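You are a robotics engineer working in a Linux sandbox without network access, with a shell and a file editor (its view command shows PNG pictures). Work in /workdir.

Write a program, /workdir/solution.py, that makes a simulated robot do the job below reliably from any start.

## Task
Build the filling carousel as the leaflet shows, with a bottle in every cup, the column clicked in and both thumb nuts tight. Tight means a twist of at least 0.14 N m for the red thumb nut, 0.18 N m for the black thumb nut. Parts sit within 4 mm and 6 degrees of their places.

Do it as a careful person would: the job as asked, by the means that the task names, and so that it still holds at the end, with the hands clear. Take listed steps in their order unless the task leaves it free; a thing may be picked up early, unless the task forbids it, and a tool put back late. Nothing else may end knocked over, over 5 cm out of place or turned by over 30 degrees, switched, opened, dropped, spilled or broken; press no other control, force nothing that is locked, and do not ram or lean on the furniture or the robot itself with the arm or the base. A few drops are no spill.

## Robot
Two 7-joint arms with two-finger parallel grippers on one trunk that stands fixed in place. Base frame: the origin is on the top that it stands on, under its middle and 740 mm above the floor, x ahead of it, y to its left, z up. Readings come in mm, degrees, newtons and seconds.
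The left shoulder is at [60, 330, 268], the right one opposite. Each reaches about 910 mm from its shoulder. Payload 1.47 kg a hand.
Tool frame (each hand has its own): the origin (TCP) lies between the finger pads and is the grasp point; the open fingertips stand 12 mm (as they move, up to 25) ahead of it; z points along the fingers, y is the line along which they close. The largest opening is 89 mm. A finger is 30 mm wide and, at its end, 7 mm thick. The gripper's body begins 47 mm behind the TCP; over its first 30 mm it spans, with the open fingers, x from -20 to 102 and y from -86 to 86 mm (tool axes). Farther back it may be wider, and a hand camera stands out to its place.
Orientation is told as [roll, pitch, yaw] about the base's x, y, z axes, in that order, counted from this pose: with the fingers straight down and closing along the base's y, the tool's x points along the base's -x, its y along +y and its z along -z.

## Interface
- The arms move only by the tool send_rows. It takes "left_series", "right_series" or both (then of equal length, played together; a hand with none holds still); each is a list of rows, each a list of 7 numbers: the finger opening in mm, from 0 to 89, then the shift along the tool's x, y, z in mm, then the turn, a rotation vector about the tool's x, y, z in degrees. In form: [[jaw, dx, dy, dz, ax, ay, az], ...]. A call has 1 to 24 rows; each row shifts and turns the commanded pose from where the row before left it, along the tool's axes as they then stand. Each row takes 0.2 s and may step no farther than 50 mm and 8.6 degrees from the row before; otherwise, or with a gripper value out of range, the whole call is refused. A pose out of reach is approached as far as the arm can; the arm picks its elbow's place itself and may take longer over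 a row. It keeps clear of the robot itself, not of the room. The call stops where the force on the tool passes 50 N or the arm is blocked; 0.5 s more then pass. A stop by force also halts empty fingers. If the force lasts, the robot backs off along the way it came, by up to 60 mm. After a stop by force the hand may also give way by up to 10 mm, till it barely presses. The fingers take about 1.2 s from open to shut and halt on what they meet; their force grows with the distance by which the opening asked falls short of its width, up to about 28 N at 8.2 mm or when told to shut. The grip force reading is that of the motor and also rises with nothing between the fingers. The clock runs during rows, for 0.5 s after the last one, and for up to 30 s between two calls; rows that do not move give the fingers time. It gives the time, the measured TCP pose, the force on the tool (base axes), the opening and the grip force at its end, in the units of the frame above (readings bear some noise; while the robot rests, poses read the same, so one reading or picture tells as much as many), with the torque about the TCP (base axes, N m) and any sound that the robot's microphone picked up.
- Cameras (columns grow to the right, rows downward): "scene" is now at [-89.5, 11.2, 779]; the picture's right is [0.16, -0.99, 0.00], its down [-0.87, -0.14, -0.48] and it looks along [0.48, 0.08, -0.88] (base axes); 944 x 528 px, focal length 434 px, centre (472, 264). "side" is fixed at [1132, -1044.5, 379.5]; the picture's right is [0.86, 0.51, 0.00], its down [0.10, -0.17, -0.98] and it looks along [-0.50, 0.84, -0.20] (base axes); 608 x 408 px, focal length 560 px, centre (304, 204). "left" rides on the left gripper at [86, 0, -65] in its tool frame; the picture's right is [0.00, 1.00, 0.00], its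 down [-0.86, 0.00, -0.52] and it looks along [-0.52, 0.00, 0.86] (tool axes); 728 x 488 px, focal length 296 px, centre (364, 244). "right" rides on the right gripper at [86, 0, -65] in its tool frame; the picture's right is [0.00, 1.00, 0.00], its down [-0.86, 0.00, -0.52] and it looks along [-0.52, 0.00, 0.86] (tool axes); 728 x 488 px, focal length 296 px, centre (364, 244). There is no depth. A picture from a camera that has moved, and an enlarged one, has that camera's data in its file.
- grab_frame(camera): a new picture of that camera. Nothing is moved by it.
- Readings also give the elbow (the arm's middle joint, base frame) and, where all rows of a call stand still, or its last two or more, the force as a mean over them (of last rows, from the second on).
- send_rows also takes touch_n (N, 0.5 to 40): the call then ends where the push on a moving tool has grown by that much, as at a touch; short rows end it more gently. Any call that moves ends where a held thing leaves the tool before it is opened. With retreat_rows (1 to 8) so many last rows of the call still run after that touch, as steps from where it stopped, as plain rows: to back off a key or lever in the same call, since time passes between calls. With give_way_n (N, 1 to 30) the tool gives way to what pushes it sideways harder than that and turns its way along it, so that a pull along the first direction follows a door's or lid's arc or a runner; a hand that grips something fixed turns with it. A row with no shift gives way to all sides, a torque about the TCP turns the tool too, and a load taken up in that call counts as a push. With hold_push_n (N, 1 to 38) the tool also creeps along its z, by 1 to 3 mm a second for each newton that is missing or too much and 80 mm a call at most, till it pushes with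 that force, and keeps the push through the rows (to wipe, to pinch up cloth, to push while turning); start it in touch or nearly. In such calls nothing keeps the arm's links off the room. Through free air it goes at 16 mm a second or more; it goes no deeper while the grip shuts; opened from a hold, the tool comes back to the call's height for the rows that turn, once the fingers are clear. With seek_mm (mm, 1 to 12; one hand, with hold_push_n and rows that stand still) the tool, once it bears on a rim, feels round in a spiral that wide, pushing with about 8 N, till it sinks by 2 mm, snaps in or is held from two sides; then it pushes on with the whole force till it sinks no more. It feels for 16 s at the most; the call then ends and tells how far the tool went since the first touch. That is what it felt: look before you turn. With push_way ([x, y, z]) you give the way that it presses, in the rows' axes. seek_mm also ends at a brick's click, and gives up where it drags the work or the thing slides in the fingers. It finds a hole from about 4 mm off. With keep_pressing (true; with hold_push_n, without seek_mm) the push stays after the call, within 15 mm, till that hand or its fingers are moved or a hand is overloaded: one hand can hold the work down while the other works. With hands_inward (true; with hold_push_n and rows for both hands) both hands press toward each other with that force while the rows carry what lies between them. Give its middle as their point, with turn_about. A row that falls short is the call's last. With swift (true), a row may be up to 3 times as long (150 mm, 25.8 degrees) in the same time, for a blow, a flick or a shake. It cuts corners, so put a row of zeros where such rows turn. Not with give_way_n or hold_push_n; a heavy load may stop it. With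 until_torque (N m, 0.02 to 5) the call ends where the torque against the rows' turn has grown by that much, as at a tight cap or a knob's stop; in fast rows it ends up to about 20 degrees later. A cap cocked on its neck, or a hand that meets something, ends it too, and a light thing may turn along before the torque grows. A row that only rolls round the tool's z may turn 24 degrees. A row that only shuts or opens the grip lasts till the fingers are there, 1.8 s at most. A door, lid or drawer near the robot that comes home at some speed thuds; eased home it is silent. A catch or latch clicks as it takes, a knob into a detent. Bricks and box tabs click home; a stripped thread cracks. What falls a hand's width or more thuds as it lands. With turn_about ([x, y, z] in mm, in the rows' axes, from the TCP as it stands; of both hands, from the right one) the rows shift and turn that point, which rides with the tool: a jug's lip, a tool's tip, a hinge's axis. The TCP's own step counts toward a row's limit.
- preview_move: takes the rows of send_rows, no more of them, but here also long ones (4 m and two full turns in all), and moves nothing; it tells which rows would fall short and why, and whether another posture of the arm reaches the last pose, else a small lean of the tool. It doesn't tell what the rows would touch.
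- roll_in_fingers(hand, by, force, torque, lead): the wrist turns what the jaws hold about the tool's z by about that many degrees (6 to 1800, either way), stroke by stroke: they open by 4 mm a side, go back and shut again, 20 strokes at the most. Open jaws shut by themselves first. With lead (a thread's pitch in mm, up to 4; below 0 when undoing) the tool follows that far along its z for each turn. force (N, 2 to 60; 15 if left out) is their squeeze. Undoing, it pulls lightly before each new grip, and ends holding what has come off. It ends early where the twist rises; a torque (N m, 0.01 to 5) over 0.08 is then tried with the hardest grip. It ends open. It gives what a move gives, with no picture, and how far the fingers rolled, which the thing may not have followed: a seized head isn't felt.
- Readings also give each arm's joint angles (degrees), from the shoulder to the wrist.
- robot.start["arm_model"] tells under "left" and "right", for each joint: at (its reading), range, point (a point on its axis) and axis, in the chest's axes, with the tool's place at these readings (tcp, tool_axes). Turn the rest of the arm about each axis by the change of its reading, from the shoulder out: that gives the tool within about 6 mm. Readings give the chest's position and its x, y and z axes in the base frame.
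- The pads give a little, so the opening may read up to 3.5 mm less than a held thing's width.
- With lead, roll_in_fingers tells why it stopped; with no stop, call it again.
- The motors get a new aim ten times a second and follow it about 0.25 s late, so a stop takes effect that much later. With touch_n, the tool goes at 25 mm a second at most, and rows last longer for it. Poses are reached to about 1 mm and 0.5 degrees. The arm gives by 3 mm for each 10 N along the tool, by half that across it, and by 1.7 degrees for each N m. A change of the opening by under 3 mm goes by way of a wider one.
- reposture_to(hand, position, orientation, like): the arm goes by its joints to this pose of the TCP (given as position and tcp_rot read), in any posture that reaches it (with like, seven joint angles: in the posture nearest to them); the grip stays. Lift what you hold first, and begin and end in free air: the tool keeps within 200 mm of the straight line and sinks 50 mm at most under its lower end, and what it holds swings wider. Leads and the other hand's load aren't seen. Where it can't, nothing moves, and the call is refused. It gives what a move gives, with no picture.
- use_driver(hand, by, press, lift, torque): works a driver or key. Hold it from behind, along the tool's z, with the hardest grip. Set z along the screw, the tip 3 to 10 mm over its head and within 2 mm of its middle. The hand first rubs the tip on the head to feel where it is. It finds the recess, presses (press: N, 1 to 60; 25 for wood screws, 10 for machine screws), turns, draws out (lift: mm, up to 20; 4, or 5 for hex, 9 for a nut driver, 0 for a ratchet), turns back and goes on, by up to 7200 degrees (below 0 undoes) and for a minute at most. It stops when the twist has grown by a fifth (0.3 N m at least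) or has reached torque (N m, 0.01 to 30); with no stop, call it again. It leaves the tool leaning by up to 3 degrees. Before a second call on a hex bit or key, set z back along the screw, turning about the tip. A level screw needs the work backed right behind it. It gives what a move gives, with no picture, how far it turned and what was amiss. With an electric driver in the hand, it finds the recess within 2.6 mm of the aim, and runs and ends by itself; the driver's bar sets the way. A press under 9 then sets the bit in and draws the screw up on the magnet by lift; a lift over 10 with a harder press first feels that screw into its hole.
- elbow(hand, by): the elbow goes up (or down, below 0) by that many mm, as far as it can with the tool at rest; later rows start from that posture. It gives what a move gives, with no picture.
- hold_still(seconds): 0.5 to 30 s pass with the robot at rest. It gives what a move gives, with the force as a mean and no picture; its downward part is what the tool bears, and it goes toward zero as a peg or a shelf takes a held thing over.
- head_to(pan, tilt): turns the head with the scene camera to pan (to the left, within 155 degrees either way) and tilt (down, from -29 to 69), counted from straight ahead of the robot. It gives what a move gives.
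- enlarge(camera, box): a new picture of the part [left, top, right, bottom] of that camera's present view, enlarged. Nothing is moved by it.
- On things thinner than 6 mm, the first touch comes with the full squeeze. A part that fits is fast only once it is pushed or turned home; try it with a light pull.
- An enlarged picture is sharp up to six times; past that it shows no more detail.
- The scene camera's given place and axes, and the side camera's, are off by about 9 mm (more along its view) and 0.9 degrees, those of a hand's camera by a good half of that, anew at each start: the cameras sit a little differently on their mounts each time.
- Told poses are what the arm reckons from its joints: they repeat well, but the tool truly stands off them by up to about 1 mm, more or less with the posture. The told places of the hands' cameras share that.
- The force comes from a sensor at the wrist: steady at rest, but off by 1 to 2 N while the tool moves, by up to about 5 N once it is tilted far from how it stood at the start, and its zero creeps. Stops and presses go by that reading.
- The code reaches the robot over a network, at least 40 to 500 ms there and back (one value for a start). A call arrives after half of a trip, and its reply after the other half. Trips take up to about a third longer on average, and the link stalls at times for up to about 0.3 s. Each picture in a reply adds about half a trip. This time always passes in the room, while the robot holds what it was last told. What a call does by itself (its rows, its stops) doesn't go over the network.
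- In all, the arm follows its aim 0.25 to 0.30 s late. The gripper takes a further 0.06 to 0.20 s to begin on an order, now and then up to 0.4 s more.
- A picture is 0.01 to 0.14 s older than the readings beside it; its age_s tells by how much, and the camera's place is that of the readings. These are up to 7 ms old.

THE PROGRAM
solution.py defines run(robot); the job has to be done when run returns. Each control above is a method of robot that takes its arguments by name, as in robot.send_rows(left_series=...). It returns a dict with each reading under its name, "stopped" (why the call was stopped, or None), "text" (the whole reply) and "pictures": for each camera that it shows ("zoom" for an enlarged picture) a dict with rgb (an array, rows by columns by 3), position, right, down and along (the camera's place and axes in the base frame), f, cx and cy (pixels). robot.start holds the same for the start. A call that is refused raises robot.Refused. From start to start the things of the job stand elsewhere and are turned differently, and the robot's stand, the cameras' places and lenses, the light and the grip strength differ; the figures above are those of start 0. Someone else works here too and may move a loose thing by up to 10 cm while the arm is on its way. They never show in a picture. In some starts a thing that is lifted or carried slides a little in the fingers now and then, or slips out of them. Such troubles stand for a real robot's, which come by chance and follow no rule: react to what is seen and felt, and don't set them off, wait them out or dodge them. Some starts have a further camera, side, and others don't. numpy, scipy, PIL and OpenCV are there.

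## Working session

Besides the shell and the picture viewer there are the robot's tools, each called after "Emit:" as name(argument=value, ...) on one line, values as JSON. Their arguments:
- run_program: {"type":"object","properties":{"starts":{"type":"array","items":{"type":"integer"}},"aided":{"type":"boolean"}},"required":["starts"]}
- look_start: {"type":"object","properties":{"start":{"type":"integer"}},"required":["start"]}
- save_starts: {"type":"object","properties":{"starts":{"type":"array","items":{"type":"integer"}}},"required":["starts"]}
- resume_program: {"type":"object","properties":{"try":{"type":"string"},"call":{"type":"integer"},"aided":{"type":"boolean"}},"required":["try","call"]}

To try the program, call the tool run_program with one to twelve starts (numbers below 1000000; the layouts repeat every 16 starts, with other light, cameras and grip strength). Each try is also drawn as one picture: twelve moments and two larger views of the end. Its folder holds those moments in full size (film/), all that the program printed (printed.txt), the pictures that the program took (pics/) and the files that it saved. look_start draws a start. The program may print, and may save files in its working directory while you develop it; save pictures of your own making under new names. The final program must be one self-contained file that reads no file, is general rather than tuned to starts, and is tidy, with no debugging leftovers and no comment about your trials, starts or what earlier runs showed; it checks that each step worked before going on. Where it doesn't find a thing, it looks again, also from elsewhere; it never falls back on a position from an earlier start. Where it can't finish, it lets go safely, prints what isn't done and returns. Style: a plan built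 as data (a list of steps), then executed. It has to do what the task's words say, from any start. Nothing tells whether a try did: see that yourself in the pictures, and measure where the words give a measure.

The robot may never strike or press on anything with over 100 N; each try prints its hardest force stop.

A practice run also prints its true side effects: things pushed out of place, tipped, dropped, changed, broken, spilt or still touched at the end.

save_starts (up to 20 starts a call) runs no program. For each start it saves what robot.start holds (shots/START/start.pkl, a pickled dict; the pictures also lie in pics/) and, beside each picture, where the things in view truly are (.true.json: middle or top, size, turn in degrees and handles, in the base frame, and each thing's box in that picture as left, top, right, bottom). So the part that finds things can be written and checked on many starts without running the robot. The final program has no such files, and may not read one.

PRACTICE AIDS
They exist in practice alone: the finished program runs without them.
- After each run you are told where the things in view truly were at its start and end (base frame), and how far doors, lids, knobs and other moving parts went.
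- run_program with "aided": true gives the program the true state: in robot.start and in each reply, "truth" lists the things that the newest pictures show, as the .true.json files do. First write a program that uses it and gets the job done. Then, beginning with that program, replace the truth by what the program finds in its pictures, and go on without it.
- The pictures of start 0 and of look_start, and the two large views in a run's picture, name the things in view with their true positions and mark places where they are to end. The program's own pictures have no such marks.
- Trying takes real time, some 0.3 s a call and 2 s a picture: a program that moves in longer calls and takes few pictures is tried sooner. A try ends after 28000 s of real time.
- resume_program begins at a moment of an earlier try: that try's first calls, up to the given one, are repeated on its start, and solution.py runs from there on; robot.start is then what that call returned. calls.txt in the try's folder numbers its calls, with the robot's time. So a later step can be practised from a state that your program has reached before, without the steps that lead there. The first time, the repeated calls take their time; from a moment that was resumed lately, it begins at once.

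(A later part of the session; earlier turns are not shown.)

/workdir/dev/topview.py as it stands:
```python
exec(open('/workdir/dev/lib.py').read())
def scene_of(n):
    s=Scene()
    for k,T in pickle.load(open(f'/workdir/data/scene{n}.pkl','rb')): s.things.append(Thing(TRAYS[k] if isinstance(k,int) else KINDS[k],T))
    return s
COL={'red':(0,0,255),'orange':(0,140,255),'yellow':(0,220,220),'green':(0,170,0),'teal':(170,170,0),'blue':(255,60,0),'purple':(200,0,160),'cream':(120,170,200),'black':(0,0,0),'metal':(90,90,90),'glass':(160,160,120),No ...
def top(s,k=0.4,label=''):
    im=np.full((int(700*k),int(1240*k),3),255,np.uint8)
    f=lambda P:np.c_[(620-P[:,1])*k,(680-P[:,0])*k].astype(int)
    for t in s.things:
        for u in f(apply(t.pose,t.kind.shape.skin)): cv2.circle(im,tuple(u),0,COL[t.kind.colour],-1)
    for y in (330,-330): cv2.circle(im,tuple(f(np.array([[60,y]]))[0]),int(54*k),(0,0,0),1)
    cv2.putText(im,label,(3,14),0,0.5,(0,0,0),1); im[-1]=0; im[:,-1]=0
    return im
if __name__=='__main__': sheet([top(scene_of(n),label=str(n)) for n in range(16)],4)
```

View /workdir/v/a.png

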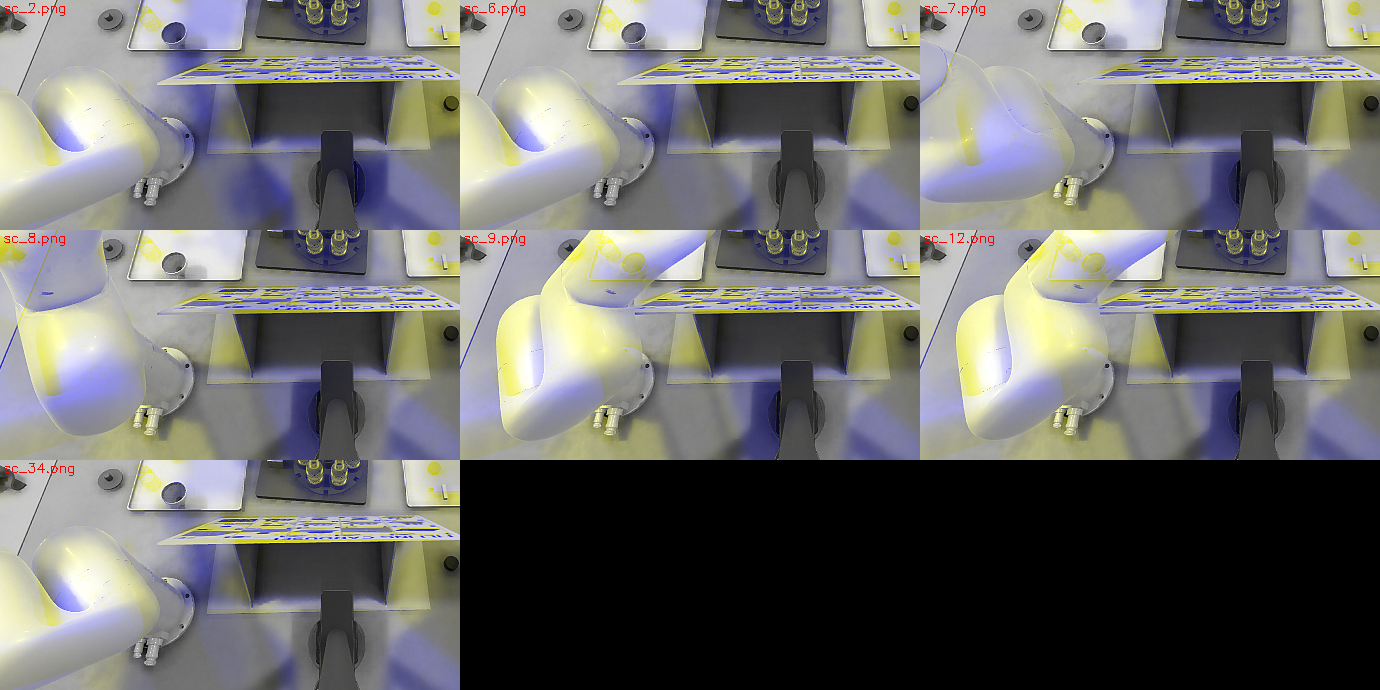

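```bash
cd /workdir && dev/build.sh dev/t_log.py && wc -l solution.py src/*.py && cat dev/build.sh && cat src/j_plan.py
```

```text
built
  2528 solution.py
   278 src/a_geometry.py
   172 src/b_arm.py
   168 src/c_kit.py
   293 src/d_vision.py
    98 src/e_scene.py
   324 src/f_hand.py
   357 src/g_find.py
   234 src/h_grasp.py
   472 src/i_work.py
    39 src/j_plan.py
  4963 total
#!/bin/bash
cd /workdir; cat src/*.py "$@" > solution.py; python3 -m py_compile solution.py && echo built


# ---------------------------------------------------------------- the plan

def make_plan():
    return [
        Step(insert, RING, BASE, STUD @ shift(z=PLATE_TOP), rise=43, drop=2),
        Step(insert, TURNTABLE, BASE, STUD @ shift(z=19), rise=41),
        Step(screw, RED_NUT, BASE, STUD @ shift(z=50), rise=9, twist=0.14),
        Step(lock, PIN, BASE, PIN_HOLE @ shift(z=3.5), rise=40),
        *[Step(insert, BOTTLE, TURNTABLE, cup, rise=19) for cup in CUPS],
        Step(click, COLUMN, BASE, SOCKET @ shift(z=15), rise=30),
        Step(insert, TUBE, COLUMN, shift(z=34.6), rise=112),
        Step(insert, ARM, COLUMN, shift(z=104.7), rise=42),
        Step(screw, BLACK_NUT, COLUMN, shift(z=134.7), rise=9, twist=0.18),
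        Step(insert, FUNNEL, ARM, ARM_HOLE @ shift(z=-14), rise=28),
        Step(insert, STRAINER, FUNNEL, shift(z=52), rise=7),
        Step(insert, LID, STRAINER, shift(z=12), rise=7),
    ]


def run(robot):
    scene = Scene()
    left, right = hands = Hand(robot, "left", scene), Hand(robot, "right", scene)
    left.other, right.other = right, left
    plan = make_plan()
    try:
        survey(scene, hands)
        for _ in range(3):
            open_steps = [step for step in plan if not step.part]
            for step in open_steps:
                carry_out(scene, hands, step)
            if open_steps:
                inspect(scene, hands, plan)
    except Trouble as trouble:
        print(f"Giving up: {trouble}")
    leave(hands)
    undone = [step.kind.name for step in plan if not step.part]
    print("Not done: " + ", ".join(undone) if undone else "The carousel is built.")
```

```bash
cd /workdir && cat dev/g1.py && cat dev/show.sh && ls runs | tail -20
```

```text
exec(open('/workdir/dev/topview.py').read().split("if __name__")[0])
sys.path.insert(0,'/workdir/dev'); from mock import Mock
def setup(n):
    sc=scene_of(n); r=Mock(globals(),n); H=[Hand(r,s,sc) for s in('left','right')]; H[0].other,H[1].other=H[1],H[0]
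    for h in H:
        q=min(h.joints.postures(h.home),key=lambda q:abs(q[2])); h.read(r.setq(h.side,q)); h.aim=h.at
    sc.one(BASE).built=True
    return sc,r,H
def desc(h,t,g):
    tip=apply(g.tool,fingertip(g.grip.width)*Z)
    return f"{h.side[0]} c{g.cost:.1f} w{g.grip.width:.0f} l{angle((t.pose@g.tool)[:3,2],-Z):.0f} tip{np.hypot(*tip[:2]):.0f},{tip[2]:.1f}"
if __name__=='__main__':
  for n in map(int,sys.argv[1:]):
    sc,r,H=setup(n); out=[]
    for st in make_plan():
        k=st.kind; t=max(sc.loose(k),key=lambda t:t.middle[0]); t0=time.time(); g=None
        for h in sorted(H,key=lambda h:-h.sign*t.middle[1]):
            g=choose_grasp(h,t,seat_poses(sc,st),st.rise,partial(st.suits,h))
            if g: break
        if g:
            h.load,h.hold,h.grip=t,inverse(g.tool),g.grip
            if choose_end(h,seat_poses(sc,st),st.rise) is None: out.append(k.name+' NO END')
            h.load=None
            if g.cost>6 and k is not COLUMN: out.append(k.name+' '+desc(h,t,g))
        else:
            o=f"{k.name} aside {t.middle.round()} "
            for rest,h in itertools.product(sorted(k.rests(),key=lambda r:-r[2,2]),sorted(H,key=lambda h:-h.sign*t.middle[1])):
                g=choose_grasp(h,t,rest_ends(h,t,rest),10,step=5); spot=list(free_spots(h,t))
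                if g: o+=desc(h,t,g)+f' to {spot} t{angle(rest[:3,2],Z):.0f}'; break
            out.append(o+f" {time.time()-t0:.0f}s")
        t.pose=sc.one(st.onto).pose@st.seat; t.built=True
    print(n,' | '.join(out),flush=True)
#!/bin/bash
# terse view of logs: lines without deep indentation
for d in "$@"; do echo "--- $d"; grep -Ev '^\[[0-9]+ [0-9]+s\]     ' runs/$d/log.txt | grep -Ev '== .* cost [0-4]\.[0-9] ' | cut -c1-${W:-230} | uniq -f2; done
042_start33
042_start43
042_start45
042_start46
043_start48
043_start53
043_start57
043_start62
044_start210
044_start212
044_start215
044_start223
045_start215
046_start215
047_start25
048_start225
048_start229
048_start230
048_start234
049_start53
```

Emit:
run_program(starts=[241,250,252,247])

```text
start 241: the program ran to its end; ended at 1306 s after 589 calls; force stops 0; side effects: none; picture: runs/050_start241/film.png
truly, at the start (base frame, mm): carousel base middle [386.0, -39.0, 30.0], turned 94.0 degrees; thrust ring middle [389.0, -453.0, 16.0], turned 93.0 degrees; turntable middle [530.0, -421.0, 27.0], turned -75.0 degrees; index pin middle [562.0, -119.0, 22.0], turned -40.0 degrees; ruled bottle middle [390.0, 169.0, 44.0], turned -79.0 degrees; ruled bottle middle [294.0, 252.0, 44.0], turned 4.0 degrees; ruled bottle middle [488.0, 422.0, 40.0], turned 10.0 degrees; ruled bottle middle [606.0, 190.0, 40.0], turned 98.0 degrees; ruled bottle middle [328.0, 125.0, 44.0], turned 16.0 degrees; ruled bottle middle [135.0, 228.0, 40.0], turned -13.0 degrees; spacer tube middle [572.0, -60.0, 35.0], turned -96.0 degrees; funnel arm middle [540.0, 206.0, 27.0], turned 90.0 degrees; collar funnel middle [548.0, 294.0, 33.0], turned -82.0 degrees; strainer middle [374.0, 370.0, 9.0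], turned -67.0 degrees; dust lid middle [469.0, 280.0, 17.0], turned -20.0 degrees; square column middle [314.0, -377.0, 22.0], turned -7.0 degrees
truly, at the end (base frame, mm): carousel base middle [386.0, -39.0, 30.0], turned 94.0 degrees; thrust ring middle [388.0, -71.0, 17.0], turned 87.0 degrees; turntable middle [387.0, -71.0, 34.0], turned -87.0 degrees; index pin middle [460.0, -66.0, 26.0], turned 67.0 degrees; ruled bottle middle [343.0, -99.0, 63.0], turned -98.0 degrees; ruled bottle middle [435.0, -94.0, 63.0], turned 12.0 degrees; ruled bottle middle [342.0, -47.0, 63.0], turned 18.0 degrees; ruled bottle middle [385.0, -19.0, 63.0], turned 94.0 degrees; ruled bottle middle [391.0, -123.0, 63.0], turned 30.0 degrees; ruled bottle middle [432.0, -42.0, 63.0], turned -11.0 degrees; spacer tube middle [381.0, 44.0, 85.0], turned -87.0 degrees; funnel arm middle [382.0, 13.0, 135.0], turned 93.0 degrees; collar funnel middle [384.0, -19.0, 135.0], turned -97.0 degrees; strainer middle [384.0, -20.0, 167.0], turned -71.0 degrees; dust lid middle [384.0, -19.0, 183.0], turned -16.0 degrees; square column middle [380.0, 44.0, 87.0], turned -177.0 degrees
calls 589 sim 1306 cpu 130 real 1133 MB 661

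start 250: the program ran to its end; ended at 1119 s after 524 calls; force stops 0; side effects: none; picture: runs/050_start250/film.png
truly, at the start (base frame, mm): carousel base middle [451.0, -63.0, 30.0], turned -88.0 degrees; thrust ring middle [383.0, -439.0, 16.0], turned 85.0 degrees; turntable middle [531.0, -499.0, 26.0], turned 26.0 degrees; index pin middle [594.0, -152.0, 22.0], turned -140.0 degrees; ruled bottle middle [409.0, 132.0, 44.0], turned 43.0 degrees; ruled bottle middle [285.0, 308.0, 44.0], turned 70.0 degrees; ruled bottle middle [364.0, 387.0, 40.0], turned -26.0 degrees; ruled bottle middle [474.0, 189.0, 44.0], turned -74.0 degrees; ruled bottle middle [333.0, 136.0, 44.0], turned -106.0 degrees; ruled bottle middle [449.0, 415.0, 40.0], turned 122.0 degrees; spacer tube middle [303.0, -56.0, 35.0], turned -101.0 degrees; funnel arm middle [585.0, 219.0, 27.0], turned 136.0 degrees; collar funnel middle [357.0, 288.0, 33.0], turned 112.0 degrees; strainer middle [542.0, 311.0, 13.0], turned 35.0 degrees; dust lid middle [455.0, 305.0, 17.0], turned 90.0 degrees; square column middle [320.0, -353.0, 22.0], turned 71.0 degrees
truly, at the end (base frame, mm): carousel base middle [450.0, -63.0, 30.0], turned -88.0 degrees; thrust ring middle [449.0, -31.0, 17.0], turned 87.0 degrees; turntable middle [449.0, -31.0, 34.0], turned 32.0 degrees; index pin middle [375.0, -34.0, 26.0], turned 126.0 degrees; ruled bottle middle [493.0, -4.0, 63.0], turned 57.0 degrees; ruled bottle middle [405.0, -59.0, 63.0], turned 79.0 degrees; ruled bottle middle [447.0, 21.0, 63.0], turned -30.0 degrees; ruled bottle middle [450.0, -83.0, 63.0], turned -71.0 degrees; ruled bottle middle [403.0, -6.0, 63.0], turned -132.0 degrees; ruled bottle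 middle [495.0, -56.0, 63.0], turned 95.0 degrees; spacer tube middle [453.0, -146.0, 85.0], turned -89.0 degrees; funnel arm middle [452.0, -115.0, 135.0], turned -88.0 degrees; collar funnel middle [452.0, -83.0, 135.0], turned 105.0 degrees; strainer middle [452.0, -83.0, 167.0], turned 28.0 degrees; dust lid middle [452.0, -83.0, 183.0], turned 96.0 degrees; square column middle [453.0, -146.0, 87.0], turned 92.0 degrees
calls 524 sim 1119 cpu 106 real 1007 MB 669

start 252: the program ran to its end; ended at 1434 s after 564 calls; force stops 0; side effects: none; picture: runs/050_start252/film.png
truly, at the start (base frame, mm): carousel base middle [394.0, -60.0, 30.0], turned 92.0 degrees; thrust ring middle [385.0, -427.0, 16.0], turned 92.0 degrees; turntable middle [526.0, -395.0, 27.0], turned -112.0 degrees; index pin middle [367.0, -347.0, 26.0], turned 95.0 degrees; ruled bottle middle [343.0, 412.0, 40.0], turned 172.0 degrees; ruled bottle middle [576.0, 31.0, 40.0], turned -109.0 degrees; ruled bottle middle [230.0, 301.0, 40.0], turned -93.0 degrees; ruled bottle middle [301.0, 225.0, 44.0], turned 40.0 degrees; ruled bottle middle [424.0, 299.0, 44.0], turned -177.0 degrees; ruled bottle middle [215.0, 203.0, 40.0], turned -63.0 degrees; spacer tube middle [375.0, -211.0, 35.0], turned -8.0 degrees; funnel arm middle [341.0, 136.0, 19.0], turned 165.0 degrees; collar funnel middle [455.0, 143.0, 35.0], turned 90.0 degrees; strainer middle [537.0, 304.0, 13.0], turned -117.0 degrees; dust lid middle [480.0, 407.0, 13.0], turned 113.0 degrees; square column middle [312.0, -348.0, 22.0], turned -37.0 degrees
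truly, at the end (base frame, mm): carousel base middle [393.0, -60.0, 30.0], turned 92.0 degrees; thrust ring middle [394.0, -92.0, 17.0], turned 93.0 degrees; turntable middle [394.0, -92.0, 34.0], turned -87.0 degrees; index pin middle [467.0, -88.0, 26.0], turned 171.0 degrees; ruled bottle middle [351.0, -121.0, 63.0], turned -176.0 degrees; ruled bottle middle [392.0, -40.0, 63.0], turned -100.0 degrees; ruled bottle middle [441.0, -116.0, 63.0], turned -90.0 degrees; ruled bottle middle [398.0, -145.0, 63.0], turned 41.0 degrees; ruled bottle middle [348.0, -69.0, 63.0], turned 160.0 degrees; ruled bottle middle [439.0, -64.0, 63.0], turned -49.0 degrees; spacer tube middle [390.0, 23.0, 85.0], turned 2.0 degrees; funnel arm middle [391.0, -8.0, 135.0], turned 92.0 degrees; collar funnel middle [393.0, -40.0, 135.0], turned 91.0 degrees; strainer middle [393.0, -39.0, 167.0], turned -114.0 degrees; dust lid middle [392.0, -39.0, 183.0], turned 118.0 degrees; square column middle [390.0, 23.0, 87.0], turned -88.0 degrees
calls 564 sim 1434 cpu 91 real 1280 MB 670

start 247: the program ran to its end; ended at 1265 s after 562 calls; force stops 0; side effects: none; picture: runs/050_start247/film.png
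truly, at the start (base frame, mm): carousel base middle [392.0, 52.0, 30.0], turned 90.0 degrees; thrust ring middle [370.0, -327.0, 16.0], turned 90.0 degrees; turntable middle [524.0, -286.0, 27.0], turned -18.0 degrees; index pin middle [369.0, -104.0, 22.0], turned -58.0 degrees; ruled bottle middle [188.0, 402.0, 40.0], turned 154.0 degrees; ruled bottle middle [537.0, 402.0, 44.0], turned -69.0 degrees; ruled bottle middle [436.0, 306.0, 44.0], turned -158.0 degrees; ruled bottle middle [490.0, 485.0, 40.0], turned -22.0 degrees; ruled bottle middle [613.0, 352.0, 40.0], turned 83.0 degrees; ruled bottle middle [406.0, 243.0, 44.0], turned 17.0 degrees; spacer tube middle [339.0, -255.0, 39.0], turned -94.0 degrees; funnel arm middle [574.0, 5.0, 15.0], turned 84.0 degrees; collar funnel middle [336.0, 523.0, 29.0], turned -99.0 degrees; strainer middle [235.0, 314.0, 9.0], turned 148.0 degrees; dust lid middle [554.0, 239.0, 17.0], turned 167.0 degrees; square column middle [300.0, -247.0, 22.0], turned -48.0 degrees
truly, at the end (base frame, mm): carousel base middle [391.0, 53.0, 30.0], turned 90.0 degrees; thrust ring middle [391.0, 21.0, 17.0], turned 86.0 degrees; turntable middle [391.0, 21.0, 34.0], turned -30.0 degrees; index pin middle [464.0, 21.0, 26.0], turned -111.0 degrees; ruled bottle middle [437.0, 47.0, 63.0], turned -169.0 degrees; ruled bottle middle [347.0, 46.0, 63.0], turned -85.0 degrees; ruled bottle middle [391.0, -32.0, 63.0], turned -141.0 degrees; ruled bottle middle [347.0, -5.0, 63.0], turned -7.0 degrees; ruled bottle middle [391.0, 72.0, 63.0], turned 79.0 degrees; ruled bottle middle [437.0, -6.0, 63.0], turned 20.0 degrees; spacer tube middle [392.0, 136.0, 85.0], turned -90.0 degrees; funnel arm middle [392.0, 105.0, 135.0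], turned 90.0 degrees; collar funnel middle [392.0, 72.0, 135.0], turned -91.0 degrees; strainer middle [393.0, 73.0, 167.0], turned 142.0 degrees; dust lid middle [393.0, 72.0, 183.0], turned 164.0 degrees; square column middle [392.0, 136.0, 87.0], turned 90.0 degrees
calls 562 sim 1265 cpu 122 real 1124 MB 663
```

```bash
cd /workdir && for r in runs/050*; do W=200 dev/show.sh $(basename $r) | grep -v "SHORT\|SWERVE\|winding\|cost [0-9]\.\|roll . torq" | head -40; done; grep leant runs/050*/log.txt
```

```text
--- 050_start241
[55 99s] survey 35cpu [] [array([ 4.2, -3.9, -7.8, -0. ,  0.3,  0.1]), array([ 0.1, -0.3,  1.5,  0.1,  0.3,  0.1])]
[101 204s] == red thumb nut [ 199. -331.    8.] t0 right None 0cpu
[102 207s] == red thumb nut [ 199. -331.    8.] t0 left None 1cpu
[122 252s] red thumb nut: the fingers did not reach the red thumb nut
[144 286s] stock 1cpu gone [] new [('red thumb nut', [199.0, -332.0, 8.0], 0)] missing []
[144 286s] == red thumb nut [ 199. -332.    8.] t0 right None 0cpu
[159 295s] == red thumb nut [ 199. -332.    8.] t0 left None 3cpu
[188 357s] put down [ 364. -216.    8.] 0
[188 357s] == red thumb nut [ 364. -216.    8.] t0 right None 0cpu
[219 556s]    tighten True [0.22, 0.23, 0.23, 0.33, 0.05]
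[405 847s]    send r touch=6 | heard: snap / row 1 (right hand): TOUCH | F [ 2.1  0.4 -3.4] w 16.0 at [395.1  44.7  95.5]
[407 850s]    send r  | the right upper arm leant on something, up to 31 N / hardest press of base, trunk or arm so far: 31 N | F [-0.3 -0.1 -0.2] w 23.2 at [450.   48.3 153.3]
[409 853s]    send r  | the right upper arm leant on something, up to 32 N / hardest press of base, trunk or arm so far: 32 N | F [ 0.1 -0.5  0.5] w 44.5 at [450.5  48.4 153.4]
[410 855s]    repo r  | the right upper arm leant on something, up to 31 N / hardest press of base, trunk or arm so far: 32 N | F [ 0.1  0.  -0.2] w 44.5 at [582.9 -63.1 153.6]
[445 910s]  SLID funnel arm [-0.7  1.2  3.3 -0.3 -4.2  0.5] w 26.0  g [ 0. -0.  1.] 0.84 0.83
[445 910s] funnel arm: the funnel arm has slid in the fingers
[458 930s] == black thumb nut [ 541. -176.    8.] t0 right None 0cpu
[486 1127s]    tighten True [0.37, 0.06]
[509 1166s]    send l hold_=10 | the left: [-0.9, 0.9, -11.2] / hardest press of base, trunk or arm so far: 32 N / row 6 (left hand): it sank and bears again, or is held from two sides | F [0.2 0.6 0.
[539 1211s] lid: the lid is not where it was
[555 1236s] stock 0cpu gone [] new [('lid', [394.0, 265.0, 16.0], 0)] missing []
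[589 1306s] The carousel is built.
[589 1306s] END [589, 1305.5]
--- 050_start247
[54 92s] survey 35cpu [] [array([ 5.8, -5.8, -4.9, -0.1,  0. , -0.1]), array([ 3.6, -0.6, -4. ,  0.2, -0. , -0.2])]
[99 187s] == red thumb nut [ 158. -265.    9.] t0 right None 0cpu
[101 193s] == red thumb nut [ 158. -265.    9.] t0 left None 0cpu
[134 245s] put down [ 412. -289.   12.] 0
[160 440s]    tighten True [0.24, 0.16]
[328 698s] == column [ 301. -246.   23.] t90 right cost 10.2 w16 slant 30 tip [  4.   -0.  117.5] 2cpu
[340 720s]   DRIFT right [  76.    6.  -33.  131.   99.   42. -126.] [  68.    6.  -26.  130.   98.   42. -126.]
[347 742s]    send r hold_=10 | the right: [0.2, 4.2, -22.4] / row 6 (right hand): it sank and bears again, or is held from two sides | F [ 0.2 -1.1  0.1] w 15.9 at [393.5 121.7 150.7]
[351 748s]    send r touch=36 | heard: snap | F [-9.5 -7.3 24.5] w 15.9 at [392.7 124.6 130. ]
[353 754s] column: the column does not click in
[354 757s]    send r  | heard: pop | F [ 0.3 -0.4 -0.7] w 15.9 at [393.7 125.3 232.3]
[356 759s]  SLID column [  7.7  -0.1 -13.   -0.   -1.2   0. ] w 15.9  g [-0.9 -0.   0.5] 0.80 0.68
[356 759s] column: the column has slid in the fingers
[365 775s]    send r hold_=10 | the right: [-0.3, -0.2, -0.8] / heard: snap / row 6 (right hand): it sank and bears again, or is held from two sides | F [-1.2 -0.3  0.5] w 15.9 at [391.6 124.8 129.9]
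[419 860s] == black thumb nut [ 220. -231.    9.] t0 right None 0cpu
[419 860s] == black thumb nut [ 220. -231.    9.] t0 left None 0cpu
[442 912s] put down [ 388. -229.   12.] 0
[470 1101s]    tighten True [0.33, 0.22]
[496 1144s]    send l hold_=10 | the left: [-1.1, 0.0, -11.2] / row 6 (left hand): it sank and bears again, or is held from two sides | F [0.4 0.2 1.3] w 51.1 at [391.6  71.2 175.6]
[562 1265s] The carousel is built.
[562 1265s] END [562, 1264.6]
--- 050_start250
[55 87s] survey 35cpu [] [array([-0.6, -4.3, 13.1, -0.1, -0.6, -0.3]), array([ 1.7, -5.9, -3.6, -0.5,  0.2,  0.1])]
[93 170s]  SLID turntable [ 0.   1.2  0.8 -0.3  0.1  0. ] w 29.7  g [-0.  0.  1.] 0.71 0.77
[101 182s] == red thumb nut [ 203. -350.    8.] t0 right None 0cpu
[103 188s] == red thumb nut [ 203. -350.    8.] t0 left None 2cpu
[127 240s] put down [ 400. -275.   12.] 0
[127 240s] == red thumb nut [ 400. -275.   12.] t0 right None 0cpu
[156 438s]    tighten True [0.31, 0.01]
[338 688s]  SLID column [ 0.2  0.2  1.2 -0.4  2.   0.2] w 15.9  g [ 0.7 -0.   0.7] 0.60 0.59
[344 699s]    send r hold_=10 | the right: [-0.2, 0.4, -27.6] / heard: snap / row 6 (right hand): it sank and bears again, or is held from two sides | F [-0.1 -1.6 -0.8] w 15.9 at [ 454.1 -161.3   95.
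[398 781s] == black thumb nut [ 298. -149.    8.] t0 right None 0cpu
[442 991s]    tighten True [0.22, 0.19, 0.2, 0.14, 0.13, 0.19, 0.22, 0.25, 0.28, 0.23, 0.2, 0.19, 0.18, 0.18, 0.13, 0.17, 0.07]
[503 1080s]   DRIFT left [ 23.  21.  29.  91. -11.  71. -50.] [ 28.  20.  23.  91.  -8.  70. -52.]
[524 1119s] The carousel is built.
[524 1119s] END [524, 1118.7]
--- 050_start252
[55 80s] survey 39cpu [] [array([  4.4,  -3.7, -14. ,   0.3,   0.1,  -0. ]), array([-7.9,  9.2, -5.7,  0. , -0.6, -0.2])]
[104 177s] == red thumb nut [ 397. -256.   12.] t0 right None 0cpu
[131 560s]    roll l  | fingers rolled: -720.0 / strokes: 5 / stopped: it has come off its thread and is still held | F [-0.1  0.5 -0.6] w 27.6 at [395.4 -91.   96.9]
[131 560s] red thumb nut: the red thumb nut does not come tight
[134 564s]  SLID red thumb nut [ 0.3  0.1  5.5 -0.   2.9 -0. ] w 27.6  g [ 0. -0.  1.] 0.70 0.67
[134 564s] red thumb nut: the red thumb nut has slid in the fingers
[142 577s] put down [484. 228.  12.] 0
[142 577s] red thumb nut: the red thumb nut could not be set as it was held
[175 763s]    tighten True [0.19, 0.19, 0.2, 0.22, 0.23, 0.24, 0.02]
[193 788s]  SLID index pin [ 3.6  0.2 -3.6  0.1 -1.9 -0. ] w 16.1  g [ 0. -0.  1.] 0.56 0.59
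[193 788s] index pin: the index pin has slid in the fingers
[201 799s] put down [542. -48.  22.] 0
[201 799s] index pin: the index pin could not be set as it was held
[388 1034s]  SLID column [ 3.3  0.6 -3.9 -0.4 -2.6  0.3] w 16.1  g [ 0.7 -0.   0.7] 0.45 0.66
[388 1034s] column: the column has slid in the fingers
[397 1048s]    send r hold_=10 | the right: [-0.2, 3.4, -12.2] / heard: snap / row 6 (right hand): it sank and bears again, or is held from two sides | F [ 0.2 -1.3  2. ] w 16.1 at [390.   36.   95.8]
[452 1125s] == black thumb nut [ 567. -118.    8.] t0 right None 0cpu
[481 1318s]    tighten True [0.38, -0.01]
[505 1348s]    send l hold_=10 | the left: [-1.1, 1.5, -12.1] / row 6 (left hand): it sank and bears again, or is held from two sides | F [-1.   0.6  0.5] w 51.2 at [392.  -38.6 173.4]
[564 1434s] The carousel is built.
[564 1434s] END [564, 1434.1]
runs/050_start241/log.txt:[407 850s]    send r  | the right upper arm leant on something, up to 31 N / hardest press of base, trunk or arm so far: 31 N | F [-0.3 -0.1 -0.2] w 23.2 at [450.   48.3 153.3]
runs/050_start241/log.txt:[409 853s]    send r  | the right upper arm leant on something, up to 32 N / hardest press of base, trunk or arm so far: 32 N | F [ 0.1 -0.5  0.5] w 44.5 at [450.5  48.4 153.4]
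runs/050_start241/log.txt:[410 855s]    repo r  | the right upper arm leant on something, up to 31 N / hardest press of base, trunk or arm so far: 32 N | F [ 0.1  0.  -0.2] w 44.5 at [582.9 -63.1 153.6]
```

View /workdir/runs/050_start252/film.png

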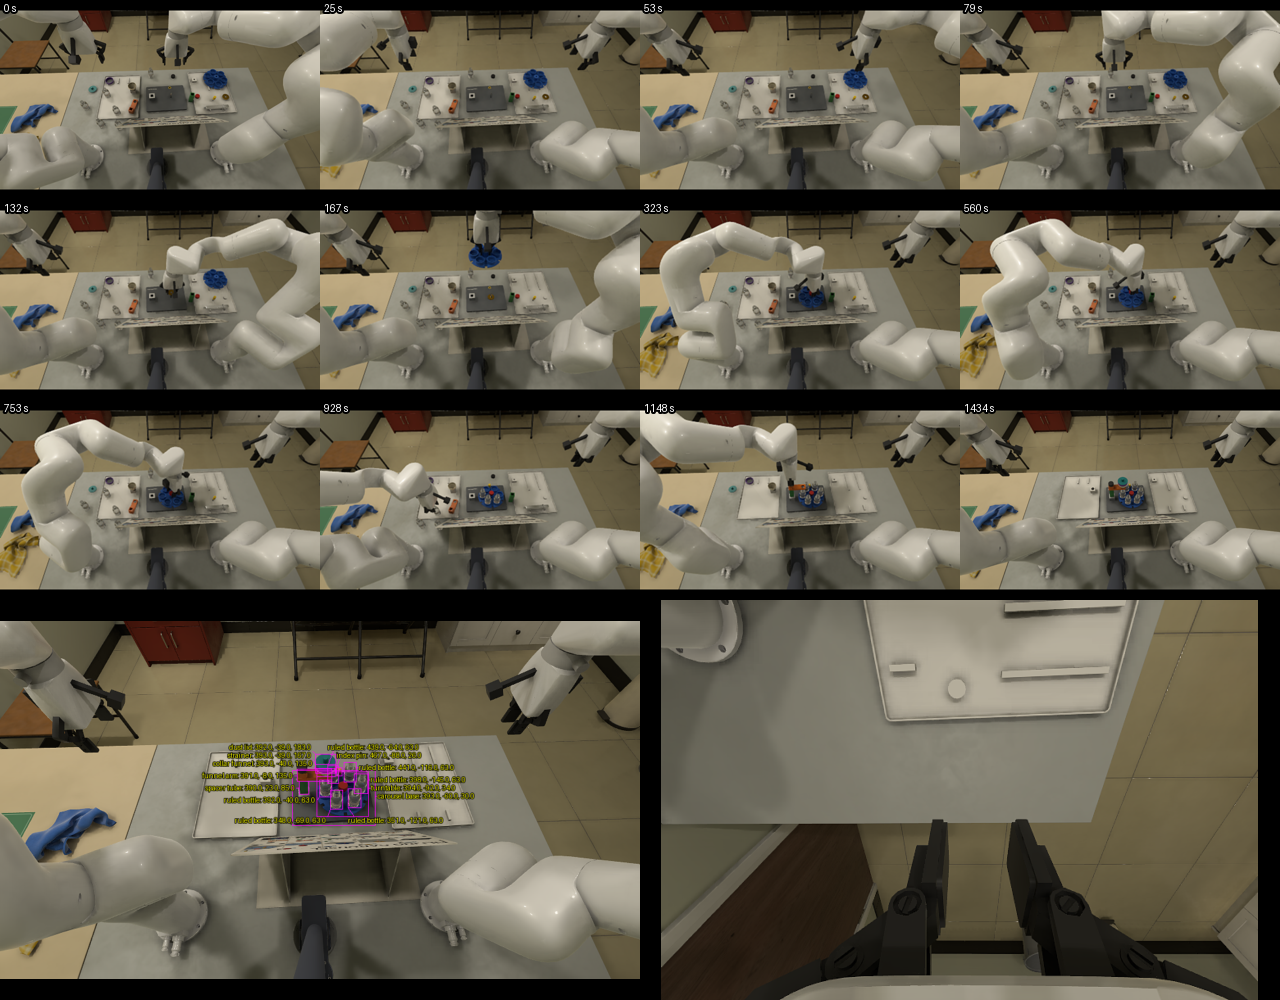

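```bash
cd /workdir && awk -F'[[ ]' '$2>=388 && $2<=416' runs/050_start241/log.txt | cut -c1-330; sed -n '395,414p' runs/050_start241/calls.txt | cut -c1-260
```

```text
[390 820s]      track [ 0.2 -1.3 -2.3 -0.  -0.   0.1] 0.75 1.00
[393 824s]      track [0.  0.1 0.1 0.  0.  0. ] 0.71 1.00
[395 829s]      send r touch=7 |  | F [ 2.1  1.  -0.2] w 35.6 at [ 312.7 -369.3   33.7]
[397 832s]      send r touch=12 |  | F [ 1.9  1.3 -1.3] w 16.0 at [ 313.6 -368.8   41.1]
[400 840s]      hold column [-0.2 -0.  -0.2 -0.1  0.1  0.1] w 16.0  g [ 0.7 -0.   0.7] 0.62 0.58
[401 840s]      base [0. 0. 0.] onto [0. 0. 0. 0. 0. 0.]
[405 847s]    send r touch=6 | heard: snap / row 1 (right hand): TOUCH | F [ 2.1  0.4 -3.4] w 16.0 at [395.1  44.7  95.5]
[405 847s]      sink 0.7
[407 850s]    send r  | the right upper arm leant on something, up to 31 N / hardest press of base, trunk or arm so far: 31 N | F [-0.3 -0.1 -0.2] w 23.2 at [450.   48.3 153.3]
[408 850s]      sits column [-0.2  0.1  0.  -0.4  0.  -0.3] 0.59 0.82 
[408 850s] == spacer tube [572. -62.  35.] t0 right cost 4.1 w24 slant 0 tip [  0.  -12.   47.5] 1cpu
[409 853s]    send r  | the right upper arm leant on something, up to 32 N / hardest press of base, trunk or arm so far: 32 N | F [ 0.1 -0.5  0.5] w 44.5 at [450.5  48.4 153.4]
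[410 855s]    repo r  | the right upper arm leant on something, up to 31 N / hardest press of base, trunk or arm so far: 32 N | F [ 0.1  0.  -0.2] w 44.5 at [582.9 -63.1 153.6]
[411 855s]      track [-0.7  1.1  0.3  0.   0.   2.9] 0.92 1.00
[414 858s]      track [ 0.1  0.1 -0.1 -0.  -0.   0. ] 0.89 1.00
[416 862s]      send r touch=7 | hardest press of base, trunk or arm so far: 32 N | F [ 0.2 -0.3  0. ] w 44.5 at [582.7 -61.3  72.4]
395 829.2 s send_rows
396 831.0 s send_rows
397 832.3 s send_rows
398 833.7 s send_rows
399 839.5 s send_rows
400 839.9 s grab_frame
401 840.7 s grab_frame
402 841.5 s preview_move
403 842.6 s send_rows
404 844.0 s send_rows
405 846.7 s send_rows
406 848.2 s send_rows
407 850.0 s send_rows
408 850.5 s enlarge
409 853.0 s send_rows
410 855.3 s reposture_to
411 855.8 s enlarge
412 856.6 s preview_move
413 857.9 s send_rows
414 858.3 s enlarge
```

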